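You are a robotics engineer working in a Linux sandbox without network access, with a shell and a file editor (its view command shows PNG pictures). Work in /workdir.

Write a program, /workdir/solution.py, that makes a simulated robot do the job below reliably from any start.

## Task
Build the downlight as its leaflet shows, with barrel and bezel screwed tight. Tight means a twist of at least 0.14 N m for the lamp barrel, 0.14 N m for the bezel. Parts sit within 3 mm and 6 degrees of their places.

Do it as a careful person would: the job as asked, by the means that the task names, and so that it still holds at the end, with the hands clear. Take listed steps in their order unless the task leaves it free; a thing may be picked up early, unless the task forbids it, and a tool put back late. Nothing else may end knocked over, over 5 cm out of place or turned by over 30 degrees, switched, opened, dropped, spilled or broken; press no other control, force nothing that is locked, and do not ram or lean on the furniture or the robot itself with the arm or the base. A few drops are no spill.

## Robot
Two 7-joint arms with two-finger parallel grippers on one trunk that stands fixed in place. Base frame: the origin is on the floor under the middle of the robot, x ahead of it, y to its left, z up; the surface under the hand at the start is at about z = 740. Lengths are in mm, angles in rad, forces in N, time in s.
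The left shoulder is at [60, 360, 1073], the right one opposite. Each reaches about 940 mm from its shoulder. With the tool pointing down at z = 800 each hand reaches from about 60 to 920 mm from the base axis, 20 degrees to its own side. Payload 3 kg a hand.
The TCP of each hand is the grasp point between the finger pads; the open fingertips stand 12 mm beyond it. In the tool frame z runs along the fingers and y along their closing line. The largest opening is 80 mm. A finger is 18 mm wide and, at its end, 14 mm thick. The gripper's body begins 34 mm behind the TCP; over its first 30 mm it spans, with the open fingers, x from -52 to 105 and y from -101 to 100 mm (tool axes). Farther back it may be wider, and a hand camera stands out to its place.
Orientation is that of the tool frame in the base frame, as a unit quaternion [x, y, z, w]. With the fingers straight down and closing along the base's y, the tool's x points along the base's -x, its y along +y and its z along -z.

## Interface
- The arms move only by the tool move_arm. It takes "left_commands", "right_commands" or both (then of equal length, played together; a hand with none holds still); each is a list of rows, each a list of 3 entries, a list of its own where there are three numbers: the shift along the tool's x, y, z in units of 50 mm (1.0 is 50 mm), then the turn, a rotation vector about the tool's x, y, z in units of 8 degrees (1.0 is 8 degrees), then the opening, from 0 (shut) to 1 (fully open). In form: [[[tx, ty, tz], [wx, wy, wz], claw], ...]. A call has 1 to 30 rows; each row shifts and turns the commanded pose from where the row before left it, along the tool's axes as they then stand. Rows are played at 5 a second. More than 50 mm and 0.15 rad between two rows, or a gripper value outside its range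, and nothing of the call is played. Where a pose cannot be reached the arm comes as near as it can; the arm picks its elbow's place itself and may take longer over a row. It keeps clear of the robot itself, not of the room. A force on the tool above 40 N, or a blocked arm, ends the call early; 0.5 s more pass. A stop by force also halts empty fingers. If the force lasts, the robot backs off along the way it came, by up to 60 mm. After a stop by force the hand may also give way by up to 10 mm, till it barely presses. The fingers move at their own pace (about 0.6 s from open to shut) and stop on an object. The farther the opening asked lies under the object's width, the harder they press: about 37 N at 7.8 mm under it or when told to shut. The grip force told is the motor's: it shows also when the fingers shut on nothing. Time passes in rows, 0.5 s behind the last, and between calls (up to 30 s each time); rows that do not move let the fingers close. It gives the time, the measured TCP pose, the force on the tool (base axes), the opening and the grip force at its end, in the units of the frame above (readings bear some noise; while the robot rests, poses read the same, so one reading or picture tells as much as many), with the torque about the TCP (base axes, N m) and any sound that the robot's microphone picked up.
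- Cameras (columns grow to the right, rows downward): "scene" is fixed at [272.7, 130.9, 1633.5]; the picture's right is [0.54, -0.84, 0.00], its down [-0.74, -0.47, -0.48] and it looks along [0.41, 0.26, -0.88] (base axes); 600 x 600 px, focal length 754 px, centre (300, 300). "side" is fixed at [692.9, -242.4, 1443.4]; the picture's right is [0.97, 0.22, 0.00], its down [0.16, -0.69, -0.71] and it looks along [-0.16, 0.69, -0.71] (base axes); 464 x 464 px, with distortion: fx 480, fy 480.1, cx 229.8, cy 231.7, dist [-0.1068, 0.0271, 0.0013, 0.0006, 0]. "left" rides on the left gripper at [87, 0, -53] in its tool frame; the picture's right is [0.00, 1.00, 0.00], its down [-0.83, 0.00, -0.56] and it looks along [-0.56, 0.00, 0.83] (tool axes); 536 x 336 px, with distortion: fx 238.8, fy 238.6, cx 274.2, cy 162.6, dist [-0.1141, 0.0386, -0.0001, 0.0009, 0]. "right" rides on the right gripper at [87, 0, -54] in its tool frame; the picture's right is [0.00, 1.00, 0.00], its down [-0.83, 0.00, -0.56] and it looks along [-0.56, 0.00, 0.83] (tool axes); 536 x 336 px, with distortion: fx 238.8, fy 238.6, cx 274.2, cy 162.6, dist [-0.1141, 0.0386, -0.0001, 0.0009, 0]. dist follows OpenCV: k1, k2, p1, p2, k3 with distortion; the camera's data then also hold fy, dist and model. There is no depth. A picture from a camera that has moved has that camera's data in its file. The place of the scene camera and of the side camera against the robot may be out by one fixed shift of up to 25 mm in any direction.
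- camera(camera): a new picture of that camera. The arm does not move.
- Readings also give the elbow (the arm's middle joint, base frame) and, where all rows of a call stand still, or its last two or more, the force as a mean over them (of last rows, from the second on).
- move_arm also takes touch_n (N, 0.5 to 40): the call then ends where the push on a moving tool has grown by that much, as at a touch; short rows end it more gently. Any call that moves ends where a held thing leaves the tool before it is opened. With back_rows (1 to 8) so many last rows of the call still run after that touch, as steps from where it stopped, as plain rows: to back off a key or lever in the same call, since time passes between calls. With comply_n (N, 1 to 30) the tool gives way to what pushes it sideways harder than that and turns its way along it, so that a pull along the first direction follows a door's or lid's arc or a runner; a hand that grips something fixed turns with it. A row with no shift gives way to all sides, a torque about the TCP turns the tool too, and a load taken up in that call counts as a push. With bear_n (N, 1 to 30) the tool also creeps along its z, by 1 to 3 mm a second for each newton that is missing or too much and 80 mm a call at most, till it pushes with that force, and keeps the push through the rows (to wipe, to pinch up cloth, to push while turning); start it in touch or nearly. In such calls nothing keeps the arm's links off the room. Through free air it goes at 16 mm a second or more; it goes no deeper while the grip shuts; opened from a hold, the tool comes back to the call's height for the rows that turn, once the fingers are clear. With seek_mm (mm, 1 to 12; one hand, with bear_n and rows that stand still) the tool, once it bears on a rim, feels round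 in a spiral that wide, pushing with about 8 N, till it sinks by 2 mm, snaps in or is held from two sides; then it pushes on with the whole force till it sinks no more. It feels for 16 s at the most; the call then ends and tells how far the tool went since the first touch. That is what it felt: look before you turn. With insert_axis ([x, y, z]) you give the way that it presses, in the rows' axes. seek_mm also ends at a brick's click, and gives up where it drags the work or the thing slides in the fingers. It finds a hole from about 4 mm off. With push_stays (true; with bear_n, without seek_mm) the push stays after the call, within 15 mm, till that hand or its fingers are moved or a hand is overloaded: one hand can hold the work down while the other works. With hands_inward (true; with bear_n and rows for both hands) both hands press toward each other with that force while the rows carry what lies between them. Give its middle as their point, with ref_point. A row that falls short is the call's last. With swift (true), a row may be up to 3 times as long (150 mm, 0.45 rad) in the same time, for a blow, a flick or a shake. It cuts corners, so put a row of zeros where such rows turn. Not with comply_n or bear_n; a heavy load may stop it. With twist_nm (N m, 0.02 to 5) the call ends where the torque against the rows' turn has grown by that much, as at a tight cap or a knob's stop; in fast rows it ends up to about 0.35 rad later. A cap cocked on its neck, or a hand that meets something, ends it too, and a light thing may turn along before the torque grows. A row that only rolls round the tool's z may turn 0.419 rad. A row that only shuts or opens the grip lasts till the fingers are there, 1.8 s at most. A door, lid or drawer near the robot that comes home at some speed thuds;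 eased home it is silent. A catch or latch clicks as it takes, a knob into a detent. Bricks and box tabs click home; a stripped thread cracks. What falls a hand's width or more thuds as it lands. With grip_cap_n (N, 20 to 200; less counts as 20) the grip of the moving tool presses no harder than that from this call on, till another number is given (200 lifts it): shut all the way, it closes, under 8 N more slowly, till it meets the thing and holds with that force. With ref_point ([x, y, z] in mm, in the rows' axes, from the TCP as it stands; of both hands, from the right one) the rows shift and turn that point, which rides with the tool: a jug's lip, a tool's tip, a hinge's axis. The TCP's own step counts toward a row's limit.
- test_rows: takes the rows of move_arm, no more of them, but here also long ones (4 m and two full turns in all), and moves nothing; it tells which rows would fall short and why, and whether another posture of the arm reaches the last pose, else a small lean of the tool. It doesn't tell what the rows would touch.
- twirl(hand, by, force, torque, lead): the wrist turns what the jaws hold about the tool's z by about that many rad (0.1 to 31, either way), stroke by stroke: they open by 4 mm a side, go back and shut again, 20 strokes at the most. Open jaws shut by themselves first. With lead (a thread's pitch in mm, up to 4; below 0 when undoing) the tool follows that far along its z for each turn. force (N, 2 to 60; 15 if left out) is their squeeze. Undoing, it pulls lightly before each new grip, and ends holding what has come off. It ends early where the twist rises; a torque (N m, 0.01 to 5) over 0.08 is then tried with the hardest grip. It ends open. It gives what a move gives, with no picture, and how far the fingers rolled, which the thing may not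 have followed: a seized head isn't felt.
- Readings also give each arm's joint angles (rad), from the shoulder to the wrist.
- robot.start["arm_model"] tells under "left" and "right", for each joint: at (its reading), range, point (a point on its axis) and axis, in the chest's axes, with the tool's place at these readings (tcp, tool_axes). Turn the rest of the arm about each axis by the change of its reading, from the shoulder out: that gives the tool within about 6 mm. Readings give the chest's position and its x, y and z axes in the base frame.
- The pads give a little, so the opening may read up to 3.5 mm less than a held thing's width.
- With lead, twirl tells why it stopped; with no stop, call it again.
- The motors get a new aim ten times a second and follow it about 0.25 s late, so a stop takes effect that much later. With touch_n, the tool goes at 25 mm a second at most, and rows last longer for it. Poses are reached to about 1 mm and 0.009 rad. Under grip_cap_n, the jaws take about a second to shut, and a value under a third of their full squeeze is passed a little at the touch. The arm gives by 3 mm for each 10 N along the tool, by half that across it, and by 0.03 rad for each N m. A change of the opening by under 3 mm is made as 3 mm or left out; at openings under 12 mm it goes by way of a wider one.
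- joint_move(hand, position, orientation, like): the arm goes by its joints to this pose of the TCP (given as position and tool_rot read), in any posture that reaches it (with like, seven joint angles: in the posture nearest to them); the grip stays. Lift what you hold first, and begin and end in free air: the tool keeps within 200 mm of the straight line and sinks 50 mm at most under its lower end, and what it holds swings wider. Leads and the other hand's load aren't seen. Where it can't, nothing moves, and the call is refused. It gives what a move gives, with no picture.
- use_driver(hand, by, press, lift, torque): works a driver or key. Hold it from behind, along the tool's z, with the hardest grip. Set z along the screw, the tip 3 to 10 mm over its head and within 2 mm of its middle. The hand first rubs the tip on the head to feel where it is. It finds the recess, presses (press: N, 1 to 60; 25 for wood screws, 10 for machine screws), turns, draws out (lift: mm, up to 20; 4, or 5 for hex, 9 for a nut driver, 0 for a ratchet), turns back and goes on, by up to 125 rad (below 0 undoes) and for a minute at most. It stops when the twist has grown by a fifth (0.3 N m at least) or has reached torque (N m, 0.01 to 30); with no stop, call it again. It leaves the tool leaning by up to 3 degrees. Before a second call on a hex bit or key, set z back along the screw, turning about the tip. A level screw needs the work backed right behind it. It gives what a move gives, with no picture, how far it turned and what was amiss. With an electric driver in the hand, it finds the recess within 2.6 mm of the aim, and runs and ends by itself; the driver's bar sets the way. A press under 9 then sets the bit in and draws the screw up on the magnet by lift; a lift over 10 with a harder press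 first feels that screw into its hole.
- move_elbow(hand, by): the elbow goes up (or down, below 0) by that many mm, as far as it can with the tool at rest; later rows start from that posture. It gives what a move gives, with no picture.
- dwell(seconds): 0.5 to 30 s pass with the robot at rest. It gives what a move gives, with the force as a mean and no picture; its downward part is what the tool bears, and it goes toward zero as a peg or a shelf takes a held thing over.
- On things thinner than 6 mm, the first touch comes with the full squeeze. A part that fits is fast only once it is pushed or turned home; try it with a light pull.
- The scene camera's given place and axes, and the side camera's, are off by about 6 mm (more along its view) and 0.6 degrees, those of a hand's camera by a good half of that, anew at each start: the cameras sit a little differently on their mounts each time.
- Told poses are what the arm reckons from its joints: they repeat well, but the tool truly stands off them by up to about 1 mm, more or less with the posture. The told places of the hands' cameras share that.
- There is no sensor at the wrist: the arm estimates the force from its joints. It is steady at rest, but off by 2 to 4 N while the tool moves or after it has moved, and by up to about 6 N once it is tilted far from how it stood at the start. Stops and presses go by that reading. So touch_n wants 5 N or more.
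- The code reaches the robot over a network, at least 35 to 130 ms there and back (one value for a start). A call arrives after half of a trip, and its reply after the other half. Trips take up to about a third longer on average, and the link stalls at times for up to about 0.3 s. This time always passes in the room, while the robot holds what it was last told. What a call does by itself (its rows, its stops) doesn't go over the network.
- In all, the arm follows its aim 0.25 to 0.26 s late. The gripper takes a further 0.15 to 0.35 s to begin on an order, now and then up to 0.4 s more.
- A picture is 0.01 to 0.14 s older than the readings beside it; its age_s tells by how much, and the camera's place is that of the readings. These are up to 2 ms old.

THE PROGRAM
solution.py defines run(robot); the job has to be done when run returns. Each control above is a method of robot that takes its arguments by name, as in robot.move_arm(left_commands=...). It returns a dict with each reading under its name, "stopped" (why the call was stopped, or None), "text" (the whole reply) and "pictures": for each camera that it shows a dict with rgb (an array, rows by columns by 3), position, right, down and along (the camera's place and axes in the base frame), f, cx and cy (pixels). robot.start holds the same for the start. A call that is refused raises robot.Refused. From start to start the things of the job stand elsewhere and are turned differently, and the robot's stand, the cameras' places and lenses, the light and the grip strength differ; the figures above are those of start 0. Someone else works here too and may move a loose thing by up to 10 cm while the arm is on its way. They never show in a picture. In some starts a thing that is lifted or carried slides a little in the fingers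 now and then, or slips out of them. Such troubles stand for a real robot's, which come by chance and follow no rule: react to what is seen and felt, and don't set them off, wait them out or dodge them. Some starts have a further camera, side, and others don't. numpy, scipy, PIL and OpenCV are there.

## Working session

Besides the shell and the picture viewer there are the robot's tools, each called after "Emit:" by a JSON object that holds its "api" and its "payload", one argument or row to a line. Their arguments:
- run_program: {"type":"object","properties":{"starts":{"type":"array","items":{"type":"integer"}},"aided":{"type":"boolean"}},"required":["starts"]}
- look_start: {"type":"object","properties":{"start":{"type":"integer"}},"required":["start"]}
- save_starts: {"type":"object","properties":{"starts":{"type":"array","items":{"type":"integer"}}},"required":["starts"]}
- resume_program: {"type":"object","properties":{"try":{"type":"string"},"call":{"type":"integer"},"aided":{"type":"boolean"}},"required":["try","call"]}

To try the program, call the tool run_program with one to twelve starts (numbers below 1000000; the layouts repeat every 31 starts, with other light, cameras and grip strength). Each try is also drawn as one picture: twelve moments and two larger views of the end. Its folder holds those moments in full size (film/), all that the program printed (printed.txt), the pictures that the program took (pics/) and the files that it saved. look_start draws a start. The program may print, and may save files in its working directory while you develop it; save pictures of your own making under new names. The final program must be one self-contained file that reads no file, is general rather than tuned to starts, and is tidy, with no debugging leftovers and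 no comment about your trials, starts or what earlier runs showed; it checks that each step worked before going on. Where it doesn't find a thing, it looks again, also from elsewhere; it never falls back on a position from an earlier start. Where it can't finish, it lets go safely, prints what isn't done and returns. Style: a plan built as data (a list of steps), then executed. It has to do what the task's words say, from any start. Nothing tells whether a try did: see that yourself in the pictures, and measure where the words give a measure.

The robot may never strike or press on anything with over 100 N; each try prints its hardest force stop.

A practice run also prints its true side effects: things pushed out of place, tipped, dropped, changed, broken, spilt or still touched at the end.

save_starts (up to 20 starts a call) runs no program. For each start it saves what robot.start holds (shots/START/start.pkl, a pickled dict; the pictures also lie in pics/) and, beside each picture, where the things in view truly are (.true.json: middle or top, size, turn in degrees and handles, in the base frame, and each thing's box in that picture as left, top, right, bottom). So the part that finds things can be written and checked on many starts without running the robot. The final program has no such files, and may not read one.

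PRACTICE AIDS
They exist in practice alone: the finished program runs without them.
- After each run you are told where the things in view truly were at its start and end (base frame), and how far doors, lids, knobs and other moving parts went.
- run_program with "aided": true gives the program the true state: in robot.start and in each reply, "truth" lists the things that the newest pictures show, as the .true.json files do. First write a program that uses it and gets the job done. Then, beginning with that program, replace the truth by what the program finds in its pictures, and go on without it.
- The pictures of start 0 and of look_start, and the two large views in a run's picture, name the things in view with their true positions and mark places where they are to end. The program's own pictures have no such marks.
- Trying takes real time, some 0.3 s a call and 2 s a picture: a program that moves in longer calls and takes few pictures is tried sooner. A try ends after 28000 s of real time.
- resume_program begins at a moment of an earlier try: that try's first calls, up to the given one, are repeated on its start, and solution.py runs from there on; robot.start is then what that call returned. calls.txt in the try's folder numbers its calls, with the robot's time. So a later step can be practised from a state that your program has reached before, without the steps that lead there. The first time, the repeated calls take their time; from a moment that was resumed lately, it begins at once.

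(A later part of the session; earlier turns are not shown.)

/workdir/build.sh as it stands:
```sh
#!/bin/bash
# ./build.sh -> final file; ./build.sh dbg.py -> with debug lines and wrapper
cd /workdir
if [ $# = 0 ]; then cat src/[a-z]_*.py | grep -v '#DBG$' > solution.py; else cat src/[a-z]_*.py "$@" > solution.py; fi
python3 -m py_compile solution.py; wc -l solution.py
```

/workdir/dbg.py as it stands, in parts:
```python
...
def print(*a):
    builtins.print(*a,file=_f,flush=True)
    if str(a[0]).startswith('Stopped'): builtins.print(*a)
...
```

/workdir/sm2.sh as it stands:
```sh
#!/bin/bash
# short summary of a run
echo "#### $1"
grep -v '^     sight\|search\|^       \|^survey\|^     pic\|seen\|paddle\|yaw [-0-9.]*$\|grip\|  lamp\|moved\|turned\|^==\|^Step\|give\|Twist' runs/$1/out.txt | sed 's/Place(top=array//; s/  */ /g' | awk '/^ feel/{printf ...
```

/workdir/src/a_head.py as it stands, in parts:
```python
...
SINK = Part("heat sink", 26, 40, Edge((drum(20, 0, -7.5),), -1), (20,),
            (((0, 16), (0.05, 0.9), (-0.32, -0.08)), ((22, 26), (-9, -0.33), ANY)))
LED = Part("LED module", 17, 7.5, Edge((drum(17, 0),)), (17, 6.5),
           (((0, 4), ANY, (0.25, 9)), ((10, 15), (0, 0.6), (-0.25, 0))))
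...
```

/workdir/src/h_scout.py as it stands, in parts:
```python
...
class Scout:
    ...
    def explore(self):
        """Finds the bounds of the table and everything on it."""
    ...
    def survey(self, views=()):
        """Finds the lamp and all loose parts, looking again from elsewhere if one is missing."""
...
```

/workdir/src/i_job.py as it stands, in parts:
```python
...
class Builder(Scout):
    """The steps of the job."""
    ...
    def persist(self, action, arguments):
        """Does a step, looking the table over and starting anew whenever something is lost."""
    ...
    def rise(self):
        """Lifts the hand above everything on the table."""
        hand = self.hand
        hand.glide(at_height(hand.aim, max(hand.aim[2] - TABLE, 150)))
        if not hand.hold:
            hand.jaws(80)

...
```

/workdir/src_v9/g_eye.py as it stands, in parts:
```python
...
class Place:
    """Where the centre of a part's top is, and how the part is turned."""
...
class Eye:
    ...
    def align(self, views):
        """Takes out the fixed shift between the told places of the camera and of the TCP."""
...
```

Emit:
{"api": "run_program", "payload": {
  "starts": [2,8,4,1,3],
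  "aided": true
}}

```text
start 2: the program ran to its end; ended at 208 s after 149 calls; force stops 0; side effects: none; picture: runs/074_start2/film.png
truly, at the start (base frame, mm): heat sink middle [634.0, 307.0, 763.0], turned -150.0 degrees; led module middle [641.0, 227.0, 744.0], turned 75.0 degrees; spring clip middle [778.0, 339.0, 754.0], turned -57.0 degrees; spring clip middle [737.0, 404.0, 754.0], turned 123.0 degrees; reflector middle [607.0, 58.0, 750.0], turned 119.0 degrees; frosted lens middle [735.0, 175.0, 746.0], turned -84.0 degrees; lamp barrel middle [492.0, 272.0, 757.0], turned 101.0 degrees; bezel middle [708.0, 77.0, 750.0], turned 153.0 degrees; red plug middle [540.0, -22.0, 746.0], turned 90.0 degrees; green plug middle [592.0, -22.0, 746.0], turned 90.0 degrees; blue plug middle [488.0, -22.0, 746.0], turned 90.0 degrees; yellow plug middle [644.0, -22.0, 746.0], turned 90.0 degrees
truly, at the end (base frame, mm): heat sink middle [561.0, 169.0, 763.0], turned -169.0 degrees; led module middle [672.0, 201.0, 744.0], turned 75.0 degrees; spring clip middle [778.0, 339.0, 754.0], turned -57.0 degrees; spring clip middle [737.0, 404.0, 754.0], turned 123.0 degrees; reflector middle [607.0, 58.0, 750.0], turned 119.0 degrees; frosted lens middle [735.0, 175.0, 746.0], turned -84.0 degrees; lamp barrel middle [492.0, 272.0, 757.0], turned 101.0 degrees; bezel middle [708.0, 77.0, 750.0], turned 153.0 degrees; red plug middle [540.0, -22.0, 746.0], turned 90.0 degrees; green plug middle [592.0, -22.0, 746.0], turned 90.0 degrees; blue plug middle [488.0, -22.0, 746.0], turned 90.0 degrees; yellow plug middle [644.0, -22.0, 746.0], turned 90.0 degrees; clip holder middle [757.0, 372.0, 748.0], turned -57.0 degrees; downlight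 leaflet middle [960.0, 279.0, 873.0], turned -89.0 degrees

start 8: the program ran to its end; ended at 194 s after 152 calls; force stops 0; side effects: none; picture: runs/074_start8/film.png
truly, at the start (base frame, mm): heat sink middle [607.0, 96.0, 763.0], turned 169.0 degrees; led module middle [486.0, 74.0, 744.0], turned -103.0 degrees; spring clip middle [521.0, 318.0, 754.0], turned -75.0 degrees; spring clip middle [501.0, 392.0, 754.0], turned 105.0 degrees; reflector middle [529.0, 205.0, 750.0], turned -109.0 degrees; frosted lens middle [302.0, 66.0, 746.0], turned -66.0 degrees; lamp barrel middle [298.0, 309.0, 757.0], turned 128.0 degrees; bezel middle [399.0, 140.0, 750.0], turned -167.0 degrees; yellow plug middle [444.0, -22.0, 746.0], turned 90.0 degrees; green plug middle [392.0, -22.0, 746.0], turned 90.0 degrees; red plug middle [340.0, -22.0, 746.0], turned 90.0 degrees; blue plug middle [288.0, -22.0, 746.0], turned 90.0 degrees; clip holder middle [511.0, 355.0, 748.0], turned -75.0 degrees; wiring chart middle [807.0, -215.0, 933.0], turned -90.0 degrees
truly, at the end (base frame, mm): heat sink middle [417.0, 257.0, 763.0], turned -157.0 degrees; led module middle [486.0, 74.0, 744.0], turned -103.0 degrees; spring clip middle [521.0, 318.0, 754.0], turned -75.0 degrees; spring clip middle [501.0, 392.0, 754.0], turned 105.0 degrees; reflector middle [529.0, 205.0, 750.0], turned -109.0 degrees; frosted lens middle [302.0, 66.0, 746.0], turned -66.0 degrees; lamp barrel middle [298.0, 309.0, 757.0], turned 128.0 degrees; bezel middle [399.0, 140.0, 750.0], turned -167.0 degrees; clip holder middle [511.0, 355.0, 748.0], turned -75.0 degrees; green plug middle [392.0, -22.0, 746.0], turned 90.0 degrees; yellow plug middle [444.0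, -22.0, 746.0], turned 90.0 degrees; red plug middle [340.0, -22.0, 746.0], turned 90.0 degrees; blue plug middle [288.0, -22.0, 746.0], turned 90.0 degrees; downlight leaflet middle [770.0, 287.0, 873.0], turned -86.0 degrees; socket lid middle [572.0, -555.0, 794.0], turned to -0.0 degrees (shut 0.0, open 115.0); red sample socket middle [568.0, -555.0, 768.0], turned -90.0 degrees
truly, parts that move: socket lid turns from 0 (shut) to 115 (open) degrees: -0 at the start, -0 to -0 on the way, -0 at the end

start 4: the program ran to its end; ended at 67 s after 47 calls; force stops 0; side effects: none; picture: runs/074_start4/film.png
truly, at the start (base frame, mm): heat sink middle [341.0, 242.0, 763.0], turned 131.0 degrees; led module middle [527.0, 623.0, 744.0], turned 165.0 degrees; spring clip middle [537.0, 477.0, 754.0], turned -90.0 degrees; spring clip middle [537.0, 554.0, 754.0], turned 90.0 degrees; reflector middle [402.0, 557.0, 750.0], turned 74.0 degrees; frosted lens middle [619.0, 511.0, 746.0], turned 30.0 degrees; lamp barrel middle [587.0, 282.0, 757.0], turned -70.0 degrees; bezel middle [424.0, 391.0, 750.0], turned -156.0 degrees; red plug middle [390.0, 128.0, 746.0], turned 90.0 degrees; green plug middle [442.0, 128.0, 746.0], turned 90.0 degrees; blue plug middle [338.0, 128.0, 746.0], turned 90.0 degrees; yellow plug middle [494.0, 128.0, 746.0], turned 90.0 degrees; clip holder middle [537.0, 516.0, 748.0], turned -90.0 degrees
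truly, at the end (base frame, mm): heat sink middle [372.0, 238.0, 764.0], turned 166.0 degrees; led module middle [527.0, 623.0, 744.0], turned 165.0 degrees; spring clip middle [537.0, 477.0, 754.0], turned -90.0 degrees; spring clip middle [537.0, 554.0, 754.0], turned 90.0 degrees; reflector middle [402.0, 557.0, 750.0], turned 74.0 degrees; frosted lens middle [619.0, 511.0, 746.0], turned 30.0 degrees; lamp barrel middle [587.0, 282.0, 757.0], turned -70.0 degrees; bezel middle [424.0, 391.0, 750.0], turned -156.0 degrees; red plug middle [390.0, 128.0, 746.0], turned 90.0 degrees; green plug middle [442.0, 128.0, 746.0], turned 90.0 degrees; blue plug middle [338.0, 128.0, 746.0], turned 90.0 degrees; yellow plug middle [494.0, 128.0, 746.0], turned 90.0 degrees; clip holder middle [537.0, 516.0, 748.0], turned -90.0 degrees; socket lid middle [622.0, -405.0, 794.0], turned to -0.0 degrees (shut 0.0, open 115.0); brown mailer left inner wall middle [443.0, -427.0, 741.0], turned to 0.0 degrees (shut 90.0, open 0.0); brown mailer left wall top middle [443.0, -464.0, 741.0], turned to 0.0 degrees (shut 90.0, open 0.0)
truly, parts that move: socket lid turns from 0 (shut) to 115 (open) degrees: -0 at the start, -0 to -0 on the way, -0 at the end; brown mailer left inner wall turns from 90 (shut) to 0 (open) degrees: 0 at the start, 0 to 0 on the way, 0 at the end; brown mailer left wall top turns from 90 (shut) to 0 (open) degrees: 0 at the start, 0 to 0 on the way, 0 at the end; brown mailer left outer wall turns from 90 (shut) to 0 (open) degrees: -0 at the start, -0 to -0 on the way, -0 at the end; brown mailer left back ear turns from 90 (shut) to 0 (open) degrees: 0 at the start, 0 to 0 on the way, 0 at the end
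Stopped CRASH Traceback (most recent call last):
  File "solution.py", line 1857, in run
    try: _run(_Spy(robot))
         ~~~~^^^^^^^^^^^^^
  File "solution.py", line 1816, in run
    b.pilot.travel(at_height(spot, rng.uniform(65, 90)), [posture[0], -56, posture[2]])
    ~~~~~~~~~~~~~~^^^^^^^^^^^^^^^^^^^^^^^^^^^^^^^^^^^^^^^^^^^^^^^^^^^^^^^^^^^^^^^^^^^^^
  File "solution.py", line 506, in travel
    hand.hop(pose, joints)
    ~~~~~~~~^^^^^^^^^^^^^^
  File "solution.py", line 316, in hop
    if not self.went_through(reply):
           ~~~~~~~~~~~~~~~~~^^^^^^^
  File "solution.py", line 278, in went_through
    raise Lost(f"the {name} slips out of the fingers")
<run_path>.Lost: the heat sink slips out of the fingers

start 1: the program ran to its end; ended at 356 s after 254 calls; force stops 0; side effects: none; picture: runs/074_start1/film.png
truly, at the start (base frame, mm): heat sink middle [562.0, 192.0, 763.0], turned -54.0 degrees; led module middle [585.0, 308.0, 744.0], turned -151.0 degrees; spring clip middle [750.0, 499.0, 754.0], turned -63.0 degrees; spring clip middle [715.0, 567.0, 754.0], turned 117.0 degrees; reflector middle [519.0, 330.0, 750.0], turned 87.0 degrees; frosted lens middle [775.0, 352.0, 746.0], turned -76.0 degrees; lamp barrel middle [634.0, 445.0, 757.0], turned -132.0 degrees; bezel middle [781.0, 256.0, 750.0], turned -163.0 degrees; blue plug middle [538.0, 78.0, 746.0], turned 90.0 degrees; red plug middle [590.0, 78.0, 746.0], turned 90.0 degrees; green plug middle [642.0, 78.0, 746.0], turned 90.0 degrees; yellow plug middle [694.0, 78.0, 746.0], turned 90.0 degrees
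truly, at the end (base frame, mm): heat sink middle [661.0, 328.0, 763.0], turned 106.0 degrees; led module middle [546.0, 311.0, 744.0], turned -143.0 degrees; spring clip middle [750.0, 499.0, 754.0], turned -63.0 degrees; spring clip middle [715.0, 567.0, 754.0], turned 117.0 degrees; reflector middle [487.0, 343.0, 750.0], turned 60.0 degrees; frosted lens middle [775.0, 352.0, 746.0], turned -76.0 degrees; lamp barrel middle [634.0, 445.0, 757.0], turned -132.0 degrees; bezel middle [781.0, 256.0, 750.0], turned -163.0 degrees; clip holder middle [732.0, 533.0, 748.0], turned -63.0 degrees; green plug middle [642.0, 78.0, 746.0], turned 90.0 degrees; yellow plug middle [694.0, 78.0, 746.0], turned 90.0 degrees; red plug middle [590.0, 78.0, 746.0], turned 90.0 degrees; blue plug middle [538.0, 78.0, 746.0], turned 90.0 degrees; downlight leaflet middle [1006.0, 375.0, 873.0], turned -83.0 degrees; brown mailer left inner wall middle [643.0, -477.0, 741.0], turned to 0.0 degrees (shut 90.0, open 0.0); brown mailer left front ear middle [556.0, -566.0, 741.0], turned to -0.0 degrees (shut 90.0, open 0.0)
truly, parts that move: brown mailer left inner wall turns from 90 (shut) to 0 (open) degrees: 0 at the start, 0 to 0 on the way, 0 at the end; brown mailer left wall top turns from 90 (shut) to 0 (open) degrees: 0 at the start, 0 to 0 on the way, 0 at the end; brown mailer left front ear turns from 90 (shut) to 0 (open) degrees: -0 at the start, -0 to -0 on the way, -0 at the end

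start 3: the program ran to its end; ended at 195 s after 148 calls; force stops 0; side effects: none; picture: runs/074_start3/film.png
truly, at the start (base frame, mm): heat sink middle [501.0, 361.0, 763.0], turned 11.0 degrees; led module middle [420.0, 363.0, 744.0], turned 168.0 degrees; spring clip middle [597.0, 288.0, 754.0], turned -87.0 degrees; spring clip middle [593.0, 365.0, 754.0], turned 93.0 degrees; reflector middle [450.0, 197.0, 750.0], turned -122.0 degrees; frosted lens middle [470.0, 515.0, 746.0], turned 8.0 degrees; lamp barrel middle [602.0, 479.0, 757.0], turned 57.0 degrees; bezel middle [698.0, 318.0, 750.0], turned -75.0 degrees; green plug middle [542.0, 28.0, 746.0], turned 90.0 degrees; red plug middle [490.0, 28.0, 746.0], turned 90.0 degrees; yellow plug middle [594.0, 28.0, 746.0], turned 90.0 degrees; blue plug middle [438.0, 28.0, 746.0], turned 90.0 degrees; clip holder middle [595.0, 326.0, 748.0], turned -87.0 degrees
truly, at the end (base frame, mm): heat sink middle [504.0, 393.0, 763.0], turned 89.0 degrees; led module middle [420.0, 363.0, 744.0], turned 168.0 degrees; spring clip middle [597.0, 288.0, 754.0], turned -87.0 degrees; spring clip middle [593.0, 365.0, 754.0], turned 93.0 degrees; reflector middle [450.0, 197.0, 750.0], turned -122.0 degrees; frosted lens middle [470.0, 515.0, 746.0], turned 8.0 degrees; lamp barrel middle [602.0, 479.0, 757.0], turned 57.0 degrees; bezel middle [698.0, 318.0, 750.0], turned -75.0 degrees; clip holder middle [595.0, 326.0, 748.0], turned -87.0 degrees; red plug middle [490.0, 28.0, 746.0], turned 90.0 degrees; green plug middle [542.0, 28.0, 746.0], turned 90.0 degrees; blue plug middle [438.0, 28.0, 746.0], turned 90.0 degrees; yellow plug middle [594.0, 28.0, 746.0], turned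 90.0 degrees; brown mailer left inner wall middle [543.0, -527.0, 741.0], turned to 0.0 degrees (shut 90.0, open 0.0); downlight leaflet middle [926.0, 334.0, 873.0], turned -74.0 degrees; brown mailer left wall top middle [543.0, -564.0, 741.0], turned to 0.0 degrees (shut 90.0, open 0.0)
truly, parts that move: brown mailer left inner wall turns from 90 (shut) to 0 (open) degrees: 0 at the start, 0 to 0 on the way, 0 at the end; brown mailer left wall top turns from 90 (shut) to 0 (open) degrees: 0 at the start, 0 to 0 on the way, 0 at the end
```

```bash
cd /workdir && for s in 2 8 1 3; do ./sm2.sh 074_start$s | cut -c1-150 | grep -v 'lies\|upright?\|stray\|fits' ; done
```

```text
#### 074_start2
room 540.0 866.7910628019324 428.0
mount heat sink [-3.11 -1.4 -6.77 0.32 -0.16 0.19] [ 0.73 -0.7 -0.13] 6 [0.11 0.27 0.13 0.19 0.15 0.2 ]

take heat sink [ 0. 0. -0.5] lay down [611.79 350. 740. ] [ 0. 0. -0.5]
examined heat sink ([630.58, 217.7 , 780. ]), yaw=297.7857314893672, lie=Lie(height=0, tilt=0, roll=90))
seize heat sink 0 [-62.21 0. -0.5 ] 62 26
lay down [561.79 175. 740. ] [-90. 0. -0.5]
examined heat sink ([561.45, 168.56, 780. ]), yaw=0.0, lie=Lie(height=20, tilt=0, roll=0))
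site [5.0, 12.0, 11.0, 12.0, 20.0, 13.0] (array([566.79, 190. , 780. ]), 90) 20.0
DONE ([561.51, 168.11, 780. ]), yaw=11.156295008402651, lie=Lie(height=20, tilt=0, roll=0))

#### 074_start8
room 544.0 673.5625 232.0
mount heat sink [-0.47 1.21 -6.27 0.18 0.34 0.39] [-0.96 0.54 -0.47] 6 [0.22 0.79 0.43 0.32 0.28 0.21]

take heat sink [-75. 0. -0.5] lay down [418.56 254. 740. ] [-60. 0. -0.5]
examined heat sink ([478.21, 182.97, 780. ]), yaw=321.02081449461514, lie=Lie(height=0, tilt=0, roll=90))
seize heat sink 0 [-38.98 -30. -0.5 ] 62 26
lay down [418.56 254. 740. ] [-60. -30. -0.5]
examined heat sink ([417.04, 256.43, 780. ]), yaw=0.0, lie=Lie(height=20, tilt=0, roll=0))
site [-0.0, 5.0, 19.0, 2.0, 14.0, 14.0] (array([433.56, 274. , 780. ]), 90) 20.0
DONE ([416.94, 256.49, 780. ]), yaw=23.132935334579315, lie=Lie(height=20, tilt=0, roll=0))

#### 074_start1
room 640.0 913.125 480.0
mount heat sink [ 1.12 0.21 -3.54 -0.66 0.1 -0.39] [-0.12 0.87 -0.18] 6 [0.12 0.03 0.03 0.23 0.22 0.33]

take heat sink [ 0. 0. -0.5] lay down [683.12 300. 740. ] [75. 0. -0.5]
FLIP
examined heat sink ([602.98, 368.63, 780. ]), yaw=332.59354541886773, lie=Lie(height=0, tilt=0, roll=90))
seize heat sink 2 [62.59 0. -0.5 ] 40 26
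lay down [658.12 325. 740. ] [60. 0. -0.5]
examined heat sink ([671.78, 347.46, 780. ]), yaw=151.44825290423515, lie=Lie(height=0, tilt=0, roll=90))
seize heat sink 0 [-208.55 0. 0.3 ] 62 26
lay down [658.12 325. 740. ] [-135. 0. -0.5]
 Looking again: the heat sink is not between the fingers.
examined heat sink ([648.4 , 314.58, 780. ]), yaw=225.4676839607319, lie=Lie(height=0, tilt=0, roll=90))
seize heat sink 0 [-134.53 0. -0.5 ] 62 26
lay down [658.12 325. 740. ] [-135. 0. -0.5]
examined heat sink ([660.77, 327.62, 780. ]), yaw=0.0, lie=Lie(height=20, tilt=0, roll=0))
site [9.0, 30.0, 11.0, 13.0, 21.0, 10.0] (array([673.12, 320. , 780. ]), 90) 20.0
DONE ([660.72, 327.47, 780. ]), yaw=-73.17383556622451, lie=Lie(height=20, tilt=0, roll=0))

#### 074_start3
room 592.0 832.8348577235772 376.0
mount heat sink [ 1.92 0.25 1.36 -0.33 -0.08 -0.04] [-0.79 0.49 -0.21] 6 [0.28 0.33 0.29 0.12 0.25 0.38]

take heat sink [ 0. 0. -0.5]  STOP move_arm stopped in row 3 (left hand): the held thing left the tool; the commanded pose is now the measured one tim
 Looking again: the heat sink slips out of the fingers.
examined heat sink ([497.84, 355.86, 780. ]), yaw=0.0, lie=Lie(height=20, tilt=0, roll=0))

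take heat sink [ 0. 0. -0.5] lay down [502.83 427. 740. ] [ 0. 0. -0.5]
examined heat sink ([430.91, 419.7 , 780. ]), yaw=0.0, lie=Lie(height=20, tilt=0, roll=0))
site [-38.0, -34.0, -10.0, -5.0, -5.0, -5.0] (array([502.83, 392. , 780. ]), 90) 20.0

take heat sink [ 0. 0. -0.5] DONE ([502.86, 392.61, 780. ]), yaw=88.54736430477212, lie=Lie(height=20, tilt=0, roll=0))
```

```bash
cd /workdir && cat exp_160.py; echo ------; cat exp_res.py | head -40; echo -----; cat mkexp.py | head -30; for s in 2 8; do echo; grep -n 'pic \|lay down\|examined\|seize\|Look' runs/073_start$s/out.txt | cut -c1-140 | sed -n 10,34p; done; grep -n '' runs/073_start8/calls.txt | sed -n 40,70p | cut -c1-150
```

```text
def run(robot):
    b = Builder(robot)
    b.offered = b.lifted = CLIPS[1]
    b.to_fit.remove(CLIPS[0])
    b.rise(); b.room.posts["holder"] = posts(np.array([675.,325,0]), -103, range(-42,43,21), 26, 16)
    b.hand.park_other = lambda: None
    for number, (words, action, *arguments) in enumerate(PLAN[:2] + PLAN[4:7]):
        print(f"Step {number + 1}: {words}.")
        b.persist(action, arguments)
------


STATE = {'call': 547, 'mount': [-0.37244542634715117, -1.8953044723692085, 0.43911186861849444, 0.42242335039919154, -0.62879203715847, 0.36275660707358964], 'shift': [0.5713180178812134, 0.46810714256023944, -0.5173022626596442], 'table': [4.760245323181152, 0.22576817870140076, 0.049058444797992706], 'room': (544.0, 734.0416666666666, 328.0, [[0.0, -1.0, 0.0, 544.0], [-0.8089389754737222, 0.01123526354824614, 0.5877852522924731, 147.92389383293096]]), 'posts': {'clutter': [[380.0, -124.0, 11.0, 100.0], [380.0, -112.0, 11.0, 100.0], [380.0, -100.0, 11.0, 100.0], [380.0, -88.0, 11.0, 100.0], [380.0, -76.0, 11.0, 100.0], [380.0, -64.0, 11.0, 100.0], [380.0, -52.0, 11.0, 100.0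], [380.0, -40.0, 11.0, 100.0], [392.0, -124.0, 11.0, 100.0], [392.0, -112.0, 11.0, 100.0], [392.0, -100.0, 11.0, 100.0], [392.0, -88.0, 11.0, 100.0], [392.0, -76.0, 11.0, 100.0], [392.0, -64.0, 11.0, 100.0], [392.0, -52.0, 11.0, 100.0], [392.0, -40.0, 11.0, 100.0], [392.0, -28.0, 11.0, 100.0], [404.0, -124.0, 11.0, 100.0], [404.0, -112.0, 11.0, 100.0], [404.0, -100.0, 11.0, 100.0], [404.0, -88.0, 11.0, 100.0], [404.0, -76.0, 11.0, 100.0], [404.0, -64.0, 11.0, 100.0], [404.0, -52.0, 11.0, 100.0], [404.0, -40.0, 11.0, 100.0], [404.0, -28.0, 11.0, 100.0], [416.0, -100.0, 11.0, 100.0], [416.0, -88.0, 11.0, 100.0], [416.0, -76.0, 11.0, 100.0], [416.0, -64.0, 11.0, 100.0], [416.0, -52.0, 11.0, 100.0], [416.0, -40.0, 11.0, 100.0], [416.0, -28.0, 11.0, 100.0], [428.0, -88.0, 11.0, 100.0], [428.0, -76.0, 11.0, 100.0], [428.0, -64.0, 11.0, 100.0], [428.0, -52.0, 11.0, 100.0], [428.0, -40.0, 11.0, 100.0], [428.0, -28.0, 11.0, 100.0], [632.0, -112.0, 11.0, 100.0], [632.0, -100.0, 11.0, 100.0], [632.0, -88.0, 11.0, 100.0], [632.0, -76.0, 11.0, 100.0], [632.0, -64.0, 11.0, 100.0], [644.0, -112.0, 11.0, 100.0], [644.0, -100.0, 11.0, 100.0], [644.0, -88.0, 11.0, 100.0], [644.0, -76.0, 11.0, 100.0], [644.0, -64.0, 11.0, 100.0], [644.0, -52.0, 11.0, 100.0], [644.0, -40.0, 11.0, 100.0], [644.0, -28.0, 11.0, 100.0], [644.0, -16.0, 11.0, 100.0], [644.0, -4.0, 11.0, 100.0], [644.0, 8.0, 11.0, 100.0], [644.0, 20.0, 11.0, 100.0], [644.0, 32.0, 11.0, 100.0], [656.0, -112.0, 11.0, 100.0], [656.0, -100.0, 11.0, 100.0], [656.0, -88.0, 11.0, 100.0], [656.0, -76.0, 11.0, 100.0], [656.0, -64.0, 11.0, 100.0], [656.0, -52.0, 11.0, 100.0], [656.0, -40.0, 11.0, 100.0], [656.0, -28.0, 11.0, 100.0], [656.0, -16.0, 11.0, 100.0], [656.0, -4.0, 11.0, 100.0], [656.0, 8.0, 11.0, 100.0], [656.0, 20.0, 11.0, 100.0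], [656.0, 32.0, 11.0, 100.0], [668.0, -124.0, 11.0, 100.0], [668.0, -112.0, 11.0, 100.0], [668.0, -100.0, 11.0, 100.0], [668.0, -88.0, 11.0, 100.0], [668.0, -76.0, 11.0, 100.0], [668.0, -64.0, 11.0, 100.0], [668.0, -52.0, 11.0, 100.0], [668.0, -40.0, 11.0, 100.0], [668.0, -28.0, 11.0, 100.0], [668.0, -16.0, 11.0, 100.0], [668.0, -4.0, 11.0, 100.0], [668.0, 8.0, 11.0, 100.0], [668.0, 20.0, 11.0, 100.0], [668.0, 32.0, 11.0, 100.0], [680.0, -124.0, 11.0, 100.0], [680.0, -112.0, 11.0, 100.0], [680.0, -100.0, 11.0, 100.0], [680.0, -88.0, 11.0, 100.0], [680.0, -76.0, 11.0, 100.0], [680.0, -64.0, 11.0, 100.0], [680.0, -52.0, 11.0, 100.0], [680.0, -40.0, 11.0, 100.0], [680.0, -28.0, 11.0, 100.0], [680.0, -16.0, 11.0, 100.0], [680.0, -4.0, 11.0, 100.0], [680.0, 8.0, 11.0, 100.0], [680.0, 20.0, 11.0, 100.0], [692.0, -124.0, 11.0, 100.0], [692.0, -112.0, 11.0, 100.0], [692.0, -100.0, 11.0, 100.0], [692.0, -88.0, 11.0, 100.0], [692.0, -76.0, 11.0, 100.0], [692.0, -64.0, 11.0, 100.0], [692.0, -52.0, 11.0, 100.0], [692.0, -40.0, 11.0, 100.0], [692.0, -28.0, 11.0, 100.0], [692.0, -16.0, 11.0, 100.0], [692.0, -4.0, 11.0, 100.0], [692.0, 8.0, 11.0, 100.0], [692.0, 20.0, 11.0, 100.0], [704.0, -124.0, 11.0, 100.0], [704.0, -112.0, 11.0, 100.0], [704.0, -100.0, 11.0, 100.0], [704.0, -88.0, 11.0, 100.0], [704.0, -76.0, 11.0, 100.0], [704.0, -64.0, 11.0, 100.0], [704.0, -52.0, 11.0, 100.0], [704.0, -40.0, 11.0, 100.0], [704.0, -28.0, 11.0, 100.0], [704.0, -16.0, 11.0, 100.0], [704.0, -4.0, 11.0, 100.0], [704.0, 8.0, 11.0, 100.0], [704.0, 20.0, 11.0, 100.0], [716.0, -124.0, 11.0, 100.0], [716.0, -112.0, 11.0, 100.0], [716.0, -100.0, 11.0, 100.0], [716.0, -88.0, 11.0, 100.0], [716.0, -76.0, 11.0, 100.0], [716.0, -64.0, 11.0, 100.0], [716.0, -52.0, 11.0, 100.0], [716.0, -40.0, 11.0, 100.0], [716.0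, -28.0, 11.0, 100.0], [716.0, -16.0, 11.0, 100.0], [728.0, -124.0, 11.0, 100.0], [728.0, -112.0, 11.0, 100.0], [728.0, -100.0, 11.0, 100.0], [728.0, -88.0, 11.0, 100.0], [728.0, -76.0, 11.0, 100.0], [728.0, -64.0, 11.0, 100.0], [728.0, -52.0, 11.0, 100.0], [728.0, -40.0, 11.0, 100.0], [740.0, -124.0, 11.0, 100.0], [740.0, -112.0, 11.0, 100.0], [740.0, -100.0, 11.0, 100.0], [740.0, -88.0, 11.0, 100.0], [740.0, -76.0, 11.0, 100.0], [740.0, -64.0, 11.0, 100.0], [740.0, -52.0, 11.0, 100.0]], 'tape': [[372.0, 56.0, 3.0, -50.0], [372.0, 72.0, 3.0, -50.0], [376.0, 64.0, 3.0, -50.0], [380.0, 56.0, 3.0, -50.0], [380.0, 72.0, 3.0, -50.0], [384.0, 64.0, 3.0, -50.0], [388.0, 56.0, 3.0, -50.0], [388.0, 72.0, 3.0, -50.0], [392.0, 64.0, 3.0, -50.0], [396.0, 56.0, 3.0, -50.0], [396.0, 72.0, 3.0, -50.0], [400.0, 64.0, 3.0, -50.0], [404.0, 56.0, 3.0, -50.0], [404.0, 72.0, 3.0, -50.0], [408.0, 64.0, 3.0, -50.0], [412.0, 56.0, 3.0, -50.0], [412.0, 72.0, 3.0, -50.0], [416.0, 64.0, 3.0, -50.0], [420.0, 56.0, 3.0, -50.0], [420.0, 72.0, 3.0, -50.0], [424.0, 64.0, 3.0, -50.0], [428.0, 56.0, 3.0, -50.0], [428.0, 72.0, 3.0, -50.0], [432.0, 64.0, 3.0, -50.0], [436.0, 56.0, 3.0, -50.0], [436.0, 72.0, 3.0, -50.0], [440.0, 64.0, 3.0, -50.0], [444.0, 56.0, 3.0, -50.0], [444.0, 72.0, 3.0, -50.0], [448.0, 68.0, 3.0, -50.0], [452.0, 60.0, 3.0, -50.0], [452.0, 76.0, 3.0, -50.0], [456.0, 68.0, 3.0, -50.0], [460.0, 60.0, 3.0, -50.0], [460.0, 76.0, 3.0, -50.0], [464.0, 68.0, 3.0, -50.0], [468.0, 60.0, 3.0, -50.0], [468.0, 76.0, 3.0, -50.0], [472.0, 68.0, 3.0, -50.0], [476.0, 60.0, 3.0, -50.0], [476.0, 76.0, 3.0, -50.0], [480.0, 68.0, 3.0, -50.0], [484.0, 60.0, 3.0, -50.0], [484.0, 76.0, 3.0, -50.0], [488.0, 68.0, 3.0, -50.0], [492.0, 60.0, 3.0, -50.0], [492.0, 76.0, 3.0, -50.0], [496.0, 68.0, 3.0, -50.0], [500.0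, 60.0, 3.0, -50.0], [500.0, 76.0, 3.0, -50.0], [504.0, 68.0, 3.0, -50.0], [508.0, 60.0, 3.0, -50.0], [508.0, 76.0, 3.0, -50.0], [512.0, 68.0, 3.0, -50.0], [516.0, 60.0, 3.0, -50.0], [516.0, 76.0, 3.0, -50.0], [520.0, 68.0, 3.0, -50.0], [524.0, 60.0, 3.0, -50.0], [524.0, 76.0, 3.0, -50.0], [528.0, 68.0, 3.0, -50.0], [532.0, 60.0, 3.0, -50.0], [532.0, 76.0, 3.0, -50.0], [536.0, 68.0, 3.0, -50.0], [540.0, 60.0, 3.0, -50.0], [540.0, 76.0, 3.0, -50.0], [544.0, 68.0, 3.0, -50.0], [548.0, 60.0, 3.0, -50.0], [552.0, 56.0, 3.0, -50.0], [552.0, 72.0, 3.0, -50.0], [556.0, 68.0, 3.0, -50.0], [560.0, 68.0, 3.0, -50.0], [564.0, 68.0, 3.0, -50.0], [568.0, 68.0, 3.0, -50.0], [572.0, 68.0, 3.0, -50.0], [576.0, 68.0, 3.0, -50.0], [580.0, 68.0, 3.0, -50.0], [584.0, 64.0, 3.0, -50.0], [588.0, 56.0, 3.0, -50.0], [588.0, 72.0, 3.0, -50.0], [592.0, 64.0, 3.0, -50.0], [596.0, 56.0, 3.0, -50.0], [596.0, 72.0, 3.0, -50.0], [600.0, 64.0, 3.0, -50.0], [604.0, 56.0, 3.0, -50.0], [604.0, 72.0, 3.0, -50.0], [608.0, 64.0, 3.0, -50.0], [612.0, 56.0, 3.0, -50.0], [612.0, 72.0, 3.0, -50.0], [616.0, 64.0, 3.0, -50.0], [620.0, 56.0, 3.0, -50.0], [620.0, 72.0, 3.0, -50.0], [624.0, 64.0, 3.0, -50.0], [628.0, 56.0, 3.0, -50.0], [628.0, 72.0, 3.0, -50.0], [632.0, 64.0, 3.0, -50.0], [636.0, 56.0, 3.0, -50.0], [636.0, 72.0, 3.0, -50.0], [640.0, 64.0, 3.0, -50.0], [644.0, 56.0, 3.0, -50.0], [644.0, 72.0, 3.0, -50.0], [648.0, 64.0, 3.0, -50.0], [652.0, 56.0, 3.0, -50.0], [652.0, 72.0, 3.0, -50.0], [656.0, 64.0, 3.0, -50.0], [660.0, 56.0, 3.0, -50.0], [660.0, 72.0, 3.0, -50.0], [664.0, 64.0, 3.0, -50.0], [668.0, 56.0, 3.0, -50.0], [668.0, 72.0, 3.0, -50.0], [672.0, 64.0, 3.0, -50.0], [676.0, 56.0, 3.0, -50.0], [676.0, 72.0, 3.0, -50.0], [680.0, 64.0, 3.0, -50.0], [684.0, 56.0, 3.0, -50.0], [684.0, 72.0, 3.0, -50.0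], [688.0, 64.0, 3.0, -50.0], [692.0, 56.0, 3.0, -50.0], [692.0, 72.0, 3.0, -50.0], [696.0, 64.0, 3.0, -50.0], [700.0, 56.0, 3.0, -50.0], [700.0, 72.0, 3.0, -50.0], [704.0, 64.0, 3.0, -50.0], [708.0, 56.0, 3.0, -50.0], [708.0, 72.0, 3.0, -50.0]], 'litter': [[440.0, -112.0, 14.0, 13.0], [444.0, -132.0, 14.0, 13.0], [444.0, -120.0, 14.0, 13.0], [444.0, -108.0, 14.0, 13.0], [448.0, -132.0, 14.0, 13.0], [448.0, -120.0, 14.0, 13.0], [448.0, -108.0, 14.0, 13.0], [452.0, -132.0, 14.0, 13.0], [452.0, -120.0, 14.0, 13.0], [452.0, -108.0, 14.0, 13.0], [456.0, -132.0, 14.0, 13.0], [456.0, -120.0, 14.0, 13.0], [484.0, -76.0, 14.0, 13.0], [484.0, -64.0, 14.0, 13.0], [484.0, -52.0, 14.0, 13.0], [484.0, -40.0, 14.0, 13.0], [484.0, -28.0, 14.0, 13.0], [484.0, -16.0, 14.0, 13.0], [488.0, -92.0, 14.0, 13.0], [488.0, -80.0, 14.0, 13.0], [488.0, -68.0, 14.0, 13.0], [488.0, -56.0, 14.0, 13.0], [488.0, -44.0, 14.0, 13.0], [488.0, -32.0, 14.0, 13.0], [488.0, -20.0, 14.0, 13.0], [488.0, -8.0, 14.0, 13.0], [492.0, -96.0, 14.0, 13.0], [492.0, -84.0, 14.0, 13.0], [492.0, -72.0, 14.0, 13.0], [492.0, -60.0, 14.0, 13.0], [492.0, -48.0, 14.0, 13.0], [492.0, -36.0, 14.0, 13.0], [492.0, -24.0, 14.0, 13.0], [492.0, -12.0, 14.0, 13.0], [496.0, -128.0, 14.0, 13.0], [496.0, -116.0, 14.0, 13.0], [496.0, -104.0, 14.0, 13.0], [496.0, -92.0, 14.0, 13.0], [496.0, -80.0, 14.0, 13.0], [496.0, -60.0, 14.0, 13.0], [496.0, -48.0, 14.0, 13.0], [496.0, -36.0, 14.0, 13.0], [496.0, -24.0, 14.0, 13.0], [496.0, -12.0, 14.0, 13.0], [500.0, -128.0, 14.0, 13.0], [500.0, -116.0, 14.0, 13.0], [500.0, -104.0, 14.0, 13.0], [500.0, -92.0, 14.0, 13.0], [500.0, -44.0, 14.0, 13.0], [500.0, -32.0, 14.0, 13.0], [500.0, -20.0, 14.0, 13.0], [500.0, -8.0, 14.0, 13.0], [504.0, -124.0, 14.0, 13.0], [504.0, -112.0, 14.0, 13.0], [504.0, -100.0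, 14.0, 13.0], [508.0, -132.0, 14.0, 13.0], [508.0, -120.0, 14.0, 13.0], [508.0, -108.0, 14.0, 13.0], [532.0, -28.0, 14.0, 13.0], [532.0, -16.0, 14.0, 13.0], [536.0, -64.0, 14.0, 13.0], [536.0, -52.0, 14.0, 13.0], [536.0, -40.0, 14.0, 13.0], [536.0, -28.0, 14.0, 13.0], [536.0, -16.0, 14.0, 13.0], [540.0, -88.0, 14.0, 13.0], [540.0, -76.0, 14.0, 13.0], [540.0, -64.0, 14.0, 13.0], [540.0, -52.0, 14.0, 13.0], [540.0, -40.0, 14.0, 13.0], [540.0, -28.0, 14.0, 13.0], [540.0, -16.0, 14.0, 13.0], [544.0, -108.0, 14.0, 13.0], [544.0, -96.0, 14.0, 13.0], [544.0, -84.0, 14.0, 13.0], [544.0, -72.0, 14.0, 13.0], [544.0, -60.0, 14.0, 13.0], [544.0, -48.0, 14.0, 13.0], [544.0, -36.0, 14.0, 13.0], [544.0, -24.0, 14.0, 13.0], [544.0, -12.0, 14.0, 13.0], [548.0, -116.0, 14.0, 13.0], [548.0, -104.0, 14.0, 13.0], [548.0, -92.0, 14.0, 13.0], [548.0, -80.0, 14.0, 13.0], [548.0, -68.0, 14.0, 13.0], [548.0, -52.0, 14.0, 13.0], [548.0, -40.0, 14.0, 13.0], [548.0, -28.0, 14.0, 13.0], [548.0, -16.0, 14.0, 13.0], [552.0, -132.0, 14.0, 13.0], [552.0, -120.0, 14.0, 13.0], [552.0, -108.0, 14.0, 13.0], [552.0, -96.0, 14.0, 13.0], [552.0, -84.0, 14.0, 13.0], [552.0, -36.0, 14.0, 13.0], [552.0, -24.0, 14.0, 13.0], [552.0, -12.0, 14.0, 13.0], [556.0, -128.0, 14.0, 13.0], [556.0, -116.0, 14.0, 13.0], [556.0, -104.0, 14.0, 13.0], [560.0, -132.0, 14.0, 13.0], [560.0, -120.0, 14.0, 13.0], [560.0, -108.0, 14.0, 13.0], [564.0, -124.0, 14.0, 13.0]], 'holder': [[646.9660558784569, 405.61806549382067, 26.0, 16.0], [648.0651109595588, 384.6468452639746, 26.0, 16.0], [649.1641660406606, 363.6756250341286, 26.0, 16.0], [650.2632211217624, 342.7044048042825, 26.0, 16.0], [651.3622762028642, 321.73318457443645, 26.0, 16.0]], 'lamp': [[428.69530662535794, 378.82406362564615, 32.0, 79.0], [459.0639122322474, 359.4915057635007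, 14.0, 33.0], [475.0917874136613, 349.28821133625723, 14.0, 33.0], [398.3267010184685, 398.1566214877916, 14.0, 33.0], [382.2988258370546, 408.35991591503506, 14.0, 33.0]]}, 'lamp': ([428.69530662535794, 378.82406362564615, 819.0], -32.48070091579159), 'creep': [-0.25323660625484573, 0.04395514070197899, 0.0], 'yaw': 57.5192990842084, 'places': {'bezel': [573.4334782269657, 290.6745802169516, 761.0]}, 'start': {'arm_model': {'left': {'at': [-0.14102, -0.71995, -0.01396, 2.72708, -0.0096, 1.13656, -0.14573], 'range': [[-2.86234, 2.86234], [-1.72788, 1.72788], [-2.86234, 2.86234], [0.10472, 3.03687], [-2.86234, 2.86234], [-0.57596, 3.12414], [-3.64774, 2.07694]], 'point': [[60.0, 360.0, 0.0], [60.0, 360.0, 0.0], [-146.3, 330.7, 237.6], [-85.0, 340.6, 292.0], [293.6, 397.5, 204.4], [293.6, 397.5, 204.4], [380.4, 410.4, 97.3]], 'axis': [[0.0, 0.0, -1.0], [-0.1405, 0.9901, 0.0], [0.6528, 0.0926, -0.7519], [-0.1508, 0.9885, -0.0092], [-0.8965, -0.1329, 0.4227], [-0.1468, 0.9892, -0.0005], [0.002, 0.0008, 1.0]], 'slides': [False, False, False, False, False, False, False], 'tcp': [380.2, 410.3, -2.7], 'tool_axes': [[-1.0, -0.0017, 0.002], [-0.0017, 1.0, -0.0008], [-0.002, -0.0008, -1.0]]}, 'right': {'at': [0.79831, -0.01396, 0.08465, 2.06664, 0.00122, 1.09188, 0.88226], 'range': [[-2.86234, 2.86234], [-1.72788, 1.72788], [-2.86234, 2.86234], [0.10472, 3.03687], [-2.86234, 2.86234], [-0.57596, 3.12414], [-3.64774, 2.07694]], 'point': [[60.0, -360.0, 0.0], [60.0, -360.0, 0.0], [56.9, -363.1, 316.0], [109.3, -299.4, 317.1], [349.7, -7.0, 212.2], [349.7, -7.0, 212.2], [405.4, 60.7, 105.0]], 'axis': [[0.0, 0.0, 1.0], [-0.7161, 0.698, 0.0], [-0.0097, -0.01, 0.9999], [-0.7726, 0.6349, -0.0012], [0.563, 0.6843, -0.4635], [-0.7723, 0.6353, 0.0], [-0.0019, -0.0024, -1.0]], 'slides': [False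, False, False, False, False, False, False], 'tcp': [405.2, 60.4, 5.0], 'tool_axes': [[-1.0, -0.0001, 0.0019], [-0.0002, 1.0, -0.0024], [-0.0019, -0.0024, -1.0]]}}, 'chest position': [0.0, 0.1, 1073.1], 'chest axes': [[1.0, 0.0004, 0.0], [-0.0004, 1.0, 0.0], [0.0, 0.0, 1.0]]}}


def restore(robot, ring):
    robot.start.update(STATE["start"])
    b = Builder(robot)
    b.hand.opening = b.hand.width
    b.hand.yaw += 360 * round((STATE["yaw"] - b.hand.yaw) / 360)
    b.eye.mount[:] = STATE["mount"]
    b.eye.shift, b.eye.table = np.array(STATE["shift"]), np.array(STATE["table"], np.float32)
    b.room.wall, b.room.back, b.room.front = STATE["room"][:3]
    b.room.planes = np.array(STATE["room"][3])
    b.room.posts = {k: np.array(v).reshape(-1, 4) for k, v in STATE["posts"].items()}
    b.lamp, b.creep = Place(np.array(STATE["lamp"][0]), STATE["lamp"][1]), np.array(STATE["creep"])
    b.places = {p: Place(np.array(STATE["places"][p.name])) for p in ROUND if p.name in STATE["places"]}
    b.to_fit, b.filled, b.calibrated = list(b.places), [0, 180], True
    b.crown = LENS_FIT.crown if ring is BEZEL else LED_FIT.crown
    b.offered = LENS if ring is BEZEL else LED
    b.mark()
    return b


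OFF = np.array([0.5, -3.8, 0])


def run(robot):
    b = restore(robot, BEZEL)
    hand, T = b.hand, {}

    def say(tag):
        b.eye.look()
        T.update({t["name"]: t for t in _log[-1]["truth"]})
        off = np.subtract(T["bezel"]["centre"], T["heat sink"]["centre"])
        builtins.print(tag, "%d,%d,%d" % tuple(off), f't{T["bezel"]["tilt"]}', end=" | ")

    goal = b.goal
    b.goal = lambda *a: goal(*a) + OFF
    b.persist(Builder.put_on, (BEZEL_FIT,))
-----
"""mkexp.py RUN part  -> exp_res.py: resume template with the state embedded; BODY appended from argv[3]"""
import sys,pickle
st=pickle.load(open(f'runs/{sys.argv[1]}/state_{sys.argv[2]}.pkl','rb'))
print('call',st['call'])
open('exp_res.py','w').write(f'''

STATE = {st!r}


def restore(robot, ring):
    robot.start.update(STATE["start"])
    b = Builder(robot)
    b.hand.opening = b.hand.width
    b.hand.yaw += 360 * round((STATE["yaw"] - b.hand.yaw) / 360)
    b.eye.mount[:] = STATE["mount"]
    b.eye.shift, b.eye.table = np.array(STATE["shift"]), np.array(STATE["table"], np.float32)
    b.room.wall, b.room.back, b.room.front = STATE["room"][:3]
    b.room.planes = np.array(STATE["room"][3])
    b.room.posts = {{k: np.array(v).reshape(-1, 4) for k, v in STATE["posts"].items()}}
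    b.lamp, b.creep = Place(np.array(STATE["lamp"][0]), STATE["lamp"][1]), np.array(STATE["creep"])
    b.places = {{p: Place(np.array(STATE["places"][p.name])) for p in ROUND if p.name in STATE["places"]}}
    b.to_fit, b.filled, b.calibrated = list(b.places), [0, 180], True
    b.crown = LENS_FIT.crown if ring is BEZEL else LED_FIT.crown
    b.offered = LENS if ring is BEZEL else LED
    b.mark()
    return b

'''+open(sys.argv[3]).read())

56:     pic 9 call 34 ('sink', 634, 307, 763, -150, 0)
57:     pic 10 call 37 ('sink', 634, 307, 763, -150, 0)
58:     pic 11 call 39 ('sink', 634, 307, 763, -150, 0)
112:     pic 12 call 43 ('sink', 634, 307, 763, -150, 0)
115:     pic 13 call 45 ('sink', 634, 307, 763, -150, 0)
119:     pic 14 call 50 ('sink', 634, 306, 763, -150, 0)
120:lay down [613. 329. 740.] [ 0.   0.  -0.5]
121:     pic 15 call 60 ('sink', 633, 201, 765, -151, 90)
122:     pic 16 call 66 ('sink', 633, 201, 765, -151, 90)
123:     pic 17 call 69 ('sink', 633, 201, 765, -151, 90)
124:     pic 18 call 73 ('sink', 633, 201, 765, -151, 90)
132:     pic 19 call 75 ('sink', 633, 201, 765, -151, 90)
133:     pic 20 call 78 ('sink', 633, 201, 765, -151, 90)
134:     pic 21 call 81 ('sink', 633, 201, 765, -151, 90)

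56:     pic 9 call 30 ('sink', 607, 96, 763, 169, 0)
57:     pic 10 call 33 ('sink', 607, 96, 763, 169, 0)
58:     pic 11 call 35 ('sink', 607, 96, 763, 169, 0)
112:     pic 12 call 40 ('sink', 607, 96, 763, 169, 0)
115:     pic 13 call 42 ('sink', 607, 96, 763, 169, 0)
119:     pic 14 call 47 ('sink', 607, 96, 763, 169, 0)
120:lay down [418.52 254.   740.  ] [-60.    0.   -0.5]
121:     pic 15 call 57 ('sink', 425, 200, 765, -127, 128)
122:     pic 16 call 61 ('sink', 425, 200, 765, -127, 128)
123:     pic 17 call 64 ('sink', 425, 200, 765, -127, 128)
124:     pic 18 call 67 ('sink', 425, 200, 765, -127, 128)
155:     pic 19 call 70 ('sink', 425, 200, 765, -127, 128)
156:     pic 20 call 73 ('sink', 425, 200, 765, -127, 128)
157:     pic 21 call 76 ('sink', 425, 200, 765, -127, 128)
163:examined heat sink Place(top=array([420.89, 194.72, 780.  ]), yaw=56.774664773072, lie=Lie(height=0, tilt=0, roll=180))
164:seize heat sink 0 [45.   0.  -0.5] 62 20.0
166:  Looking again: something is in the way to the heat sink.
167:     pic 22 call 85 ('sink', 424, 200, 765, -127, 128)
168:     pic 23 call 89 ('sink', 424, 200, 765, -127, 128)
169:     pic 24 call 92 ('sink', 424, 200, 765, -127, 128)
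170:     pic 25 call 95 ('sink', 424, 200, 765, -127, 128)
201:     pic 26 call 98 ('sink', 424, 200, 765, -127, 128)
202:     pic 27 call 101 ('sink', 424, 200, 765, -127, 128)
203:     pic 28 call 104 ('sink', 424, 200, 765, -127, 128)
209:examined heat sink Place(top=array([420.81, 194.99, 780.  ]), yaw=54.08658023984241, lie=Lie(height=0, tilt=0, roll=180))
40:40 54.6 s camera
41:41 55.8 s move_arm
42:42 55.9 s camera
43:43 58.3 s move_arm
44:44 60.3 s move_arm
45:45 61.5 s move_arm
46:46 63.2 s move_arm
47:47 63.3 s camera
48:48 64.5 s move_arm
49:49 66.1 s move_arm
50:50 67.8 s joint_move
51:51 69.0 s joint_move
52:52 70.3 s move_arm
53:53 71.5 s move_arm
54:54 72.3 s move_arm
55:55 73.5 s joint_move
56:56 74.5 s joint_move
57:57 74.6 s camera
58:58 76.1 s joint_move
59:59 77.6 s joint_move
60:60 79.2 s joint_move
61:61 79.3 s camera
62:62 80.4 s joint_move
63:63 81.7 s joint_move
64:64 81.8 s camera
65:65 83.2 s joint_move
66:66 84.6 s joint_move
67:67 84.7 s camera
68:68 89.7 s joint_move
69:69 91.4 s joint_move
70:70 91.5 s camera
```

```bash
cd /workdir && cat > exp_073.py <<'EOF'


def run(robot):
    b = Builder(robot)
    b.hand.park_other = lambda: None
    b.rise()
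    b.lifted = SINK
    b.places = {LED: Place(np.array([641., 227, 747.5]))}
    b.explore()
    b.eye.align(b.views)
    b.survey()
    b.calibrated = True
    b.persist(Builder.make_room, ())
    print("DONE", b.lamp)
    b.survey()
EOF
./build.sh exp_073.py dbg.py; sed -n 54,60p runs/073_start2/calls.txt
```

```text
1845 solution.py
54 81.3 s joint_move
55 83.3 s move_arm
56 84.5 s move_arm
57 85.3 s move_arm
58 86.7 s joint_move
59 88.1 s joint_move
60 88.2 s camera
```

Emit:
{"api": "resume_program", "payload": {
  "try": "073_start8",
  "call": 57,
  "aided": true
}}

```text
start 8: the program ran to its end; ended at 108 s after 29 calls; force stops 0; side effects: none; picture: runs/075_start8/film.png
truly, at the start (base frame, mm): heat sink middle [607.0, 96.0, 763.0], turned 169.0 degrees; led module middle [486.0, 74.0, 744.0], turned -103.0 degrees; spring clip middle [521.0, 318.0, 754.0], turned -75.0 degrees; spring clip middle [501.0, 392.0, 754.0], turned 105.0 degrees; reflector middle [529.0, 205.0, 750.0], turned -109.0 degrees; frosted lens middle [302.0, 66.0, 746.0], turned -66.0 degrees; lamp barrel middle [298.0, 309.0, 757.0], turned 128.0 degrees; bezel middle [399.0, 140.0, 750.0], turned -167.0 degrees; yellow plug middle [444.0, -22.0, 746.0], turned 90.0 degrees; green plug middle [392.0, -22.0, 746.0], turned 90.0 degrees; red plug middle [340.0, -22.0, 746.0], turned 90.0 degrees; blue plug middle [288.0, -22.0, 746.0], turned 90.0 degrees; clip holder middle [511.0, 355.0, 748.0], turned -75.0 degrees; wiring chart middle [807.0, -215.0, 933.0], turned -90.0 degrees
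truly, at the end (base frame, mm): heat sink middle [425.0, 200.0, 765.0], turned -127.0 degrees; led module middle [486.0, 74.0, 744.0], turned -103.0 degrees; spring clip middle [521.0, 318.0, 754.0], turned -75.0 degrees; spring clip middle [501.0, 392.0, 754.0], turned 105.0 degrees; reflector middle [529.0, 205.0, 750.0], turned -109.0 degrees; frosted lens middle [302.0, 66.0, 746.0], turned -66.0 degrees; lamp barrel middle [298.0, 309.0, 757.0], turned 128.0 degrees; bezel middle [398.0, 137.0, 750.0], turned -167.0 degrees; yellow plug middle [444.0, -22.0, 746.0], turned 90.0 degrees; green plug middle [392.0, -22.0, 746.0], turned 90.0 degrees; red plug middle [340.0, -22.0, 746.0], turned 90.0 degrees; blue plug middle [288.0, -22.0, 746.0], turned 90.0 degrees; clip holder middle [511.0, 355.0, 748.0], turned -75.0 degrees; downlight leaflet middle [770.0, 287.0, 873.0], turned -86.0 degrees; socket lid middle [572.0, -555.0, 794.0], turned to -0.0 degrees (shut 0.0, open 115.0); red sample socket middle [568.0, -555.0, 768.0], turned -90.0 degrees
truly, parts that move: socket lid turns from 0 (shut) to 115 (open) degrees: -0 at the start, -0 to -0 on the way, -0 at the end
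Stopped CRASH Traceback (most recent call last):
  File "solution.py", line 994, in survey
    self.pick_out(views)
    ~~~~~~~~~~~~~^^^^^^^
  File "solution.py", line 1006, in pick_out
    self.trace(views, self.lifted)
    ~~~~~~~~~~^^^^^^^^^^^^^^^^^^^^
  File "solution.py", line 1062, in trace
    raise Lost(f"the {part.name} is not to be seen")
<run_path>.Lost: the heat sink is not to be seen

During handling of the above exception, another exception occurred:

Traceback (most recent call last):
  File "solution.py", line 1843, in run
    try: _run(_Spy(robot))
         ~~~~^^^^^^^^^^^^^
  File "solution.py", line 1812, in run
    b.explore()
    ~~~~~~~~~^^
  File "solution.py", line 958, in explore
    self.survey(views)
    ~~~~~~~~~~~^^^^^^^
  File "solution.py", line 997, in survey
    self.pick_out(views + self.overview(SIDES))
    ~~~~~~~~~~~~~^^^^^^^^^^^^^^^^^^^^^^^^^^^^^^
  File "solution.py", line 1006, in pick_out
    self.trace(views, self.lifted)
    ~~~~~~~~~~^^^^^^^^^^^^^^^^^^^^
  File "solution.py", line 1062, in trace
    raise Lost(f"the {part.name} is not to be seen")
<run_path>.Lost: the heat sink is not to be seen
```

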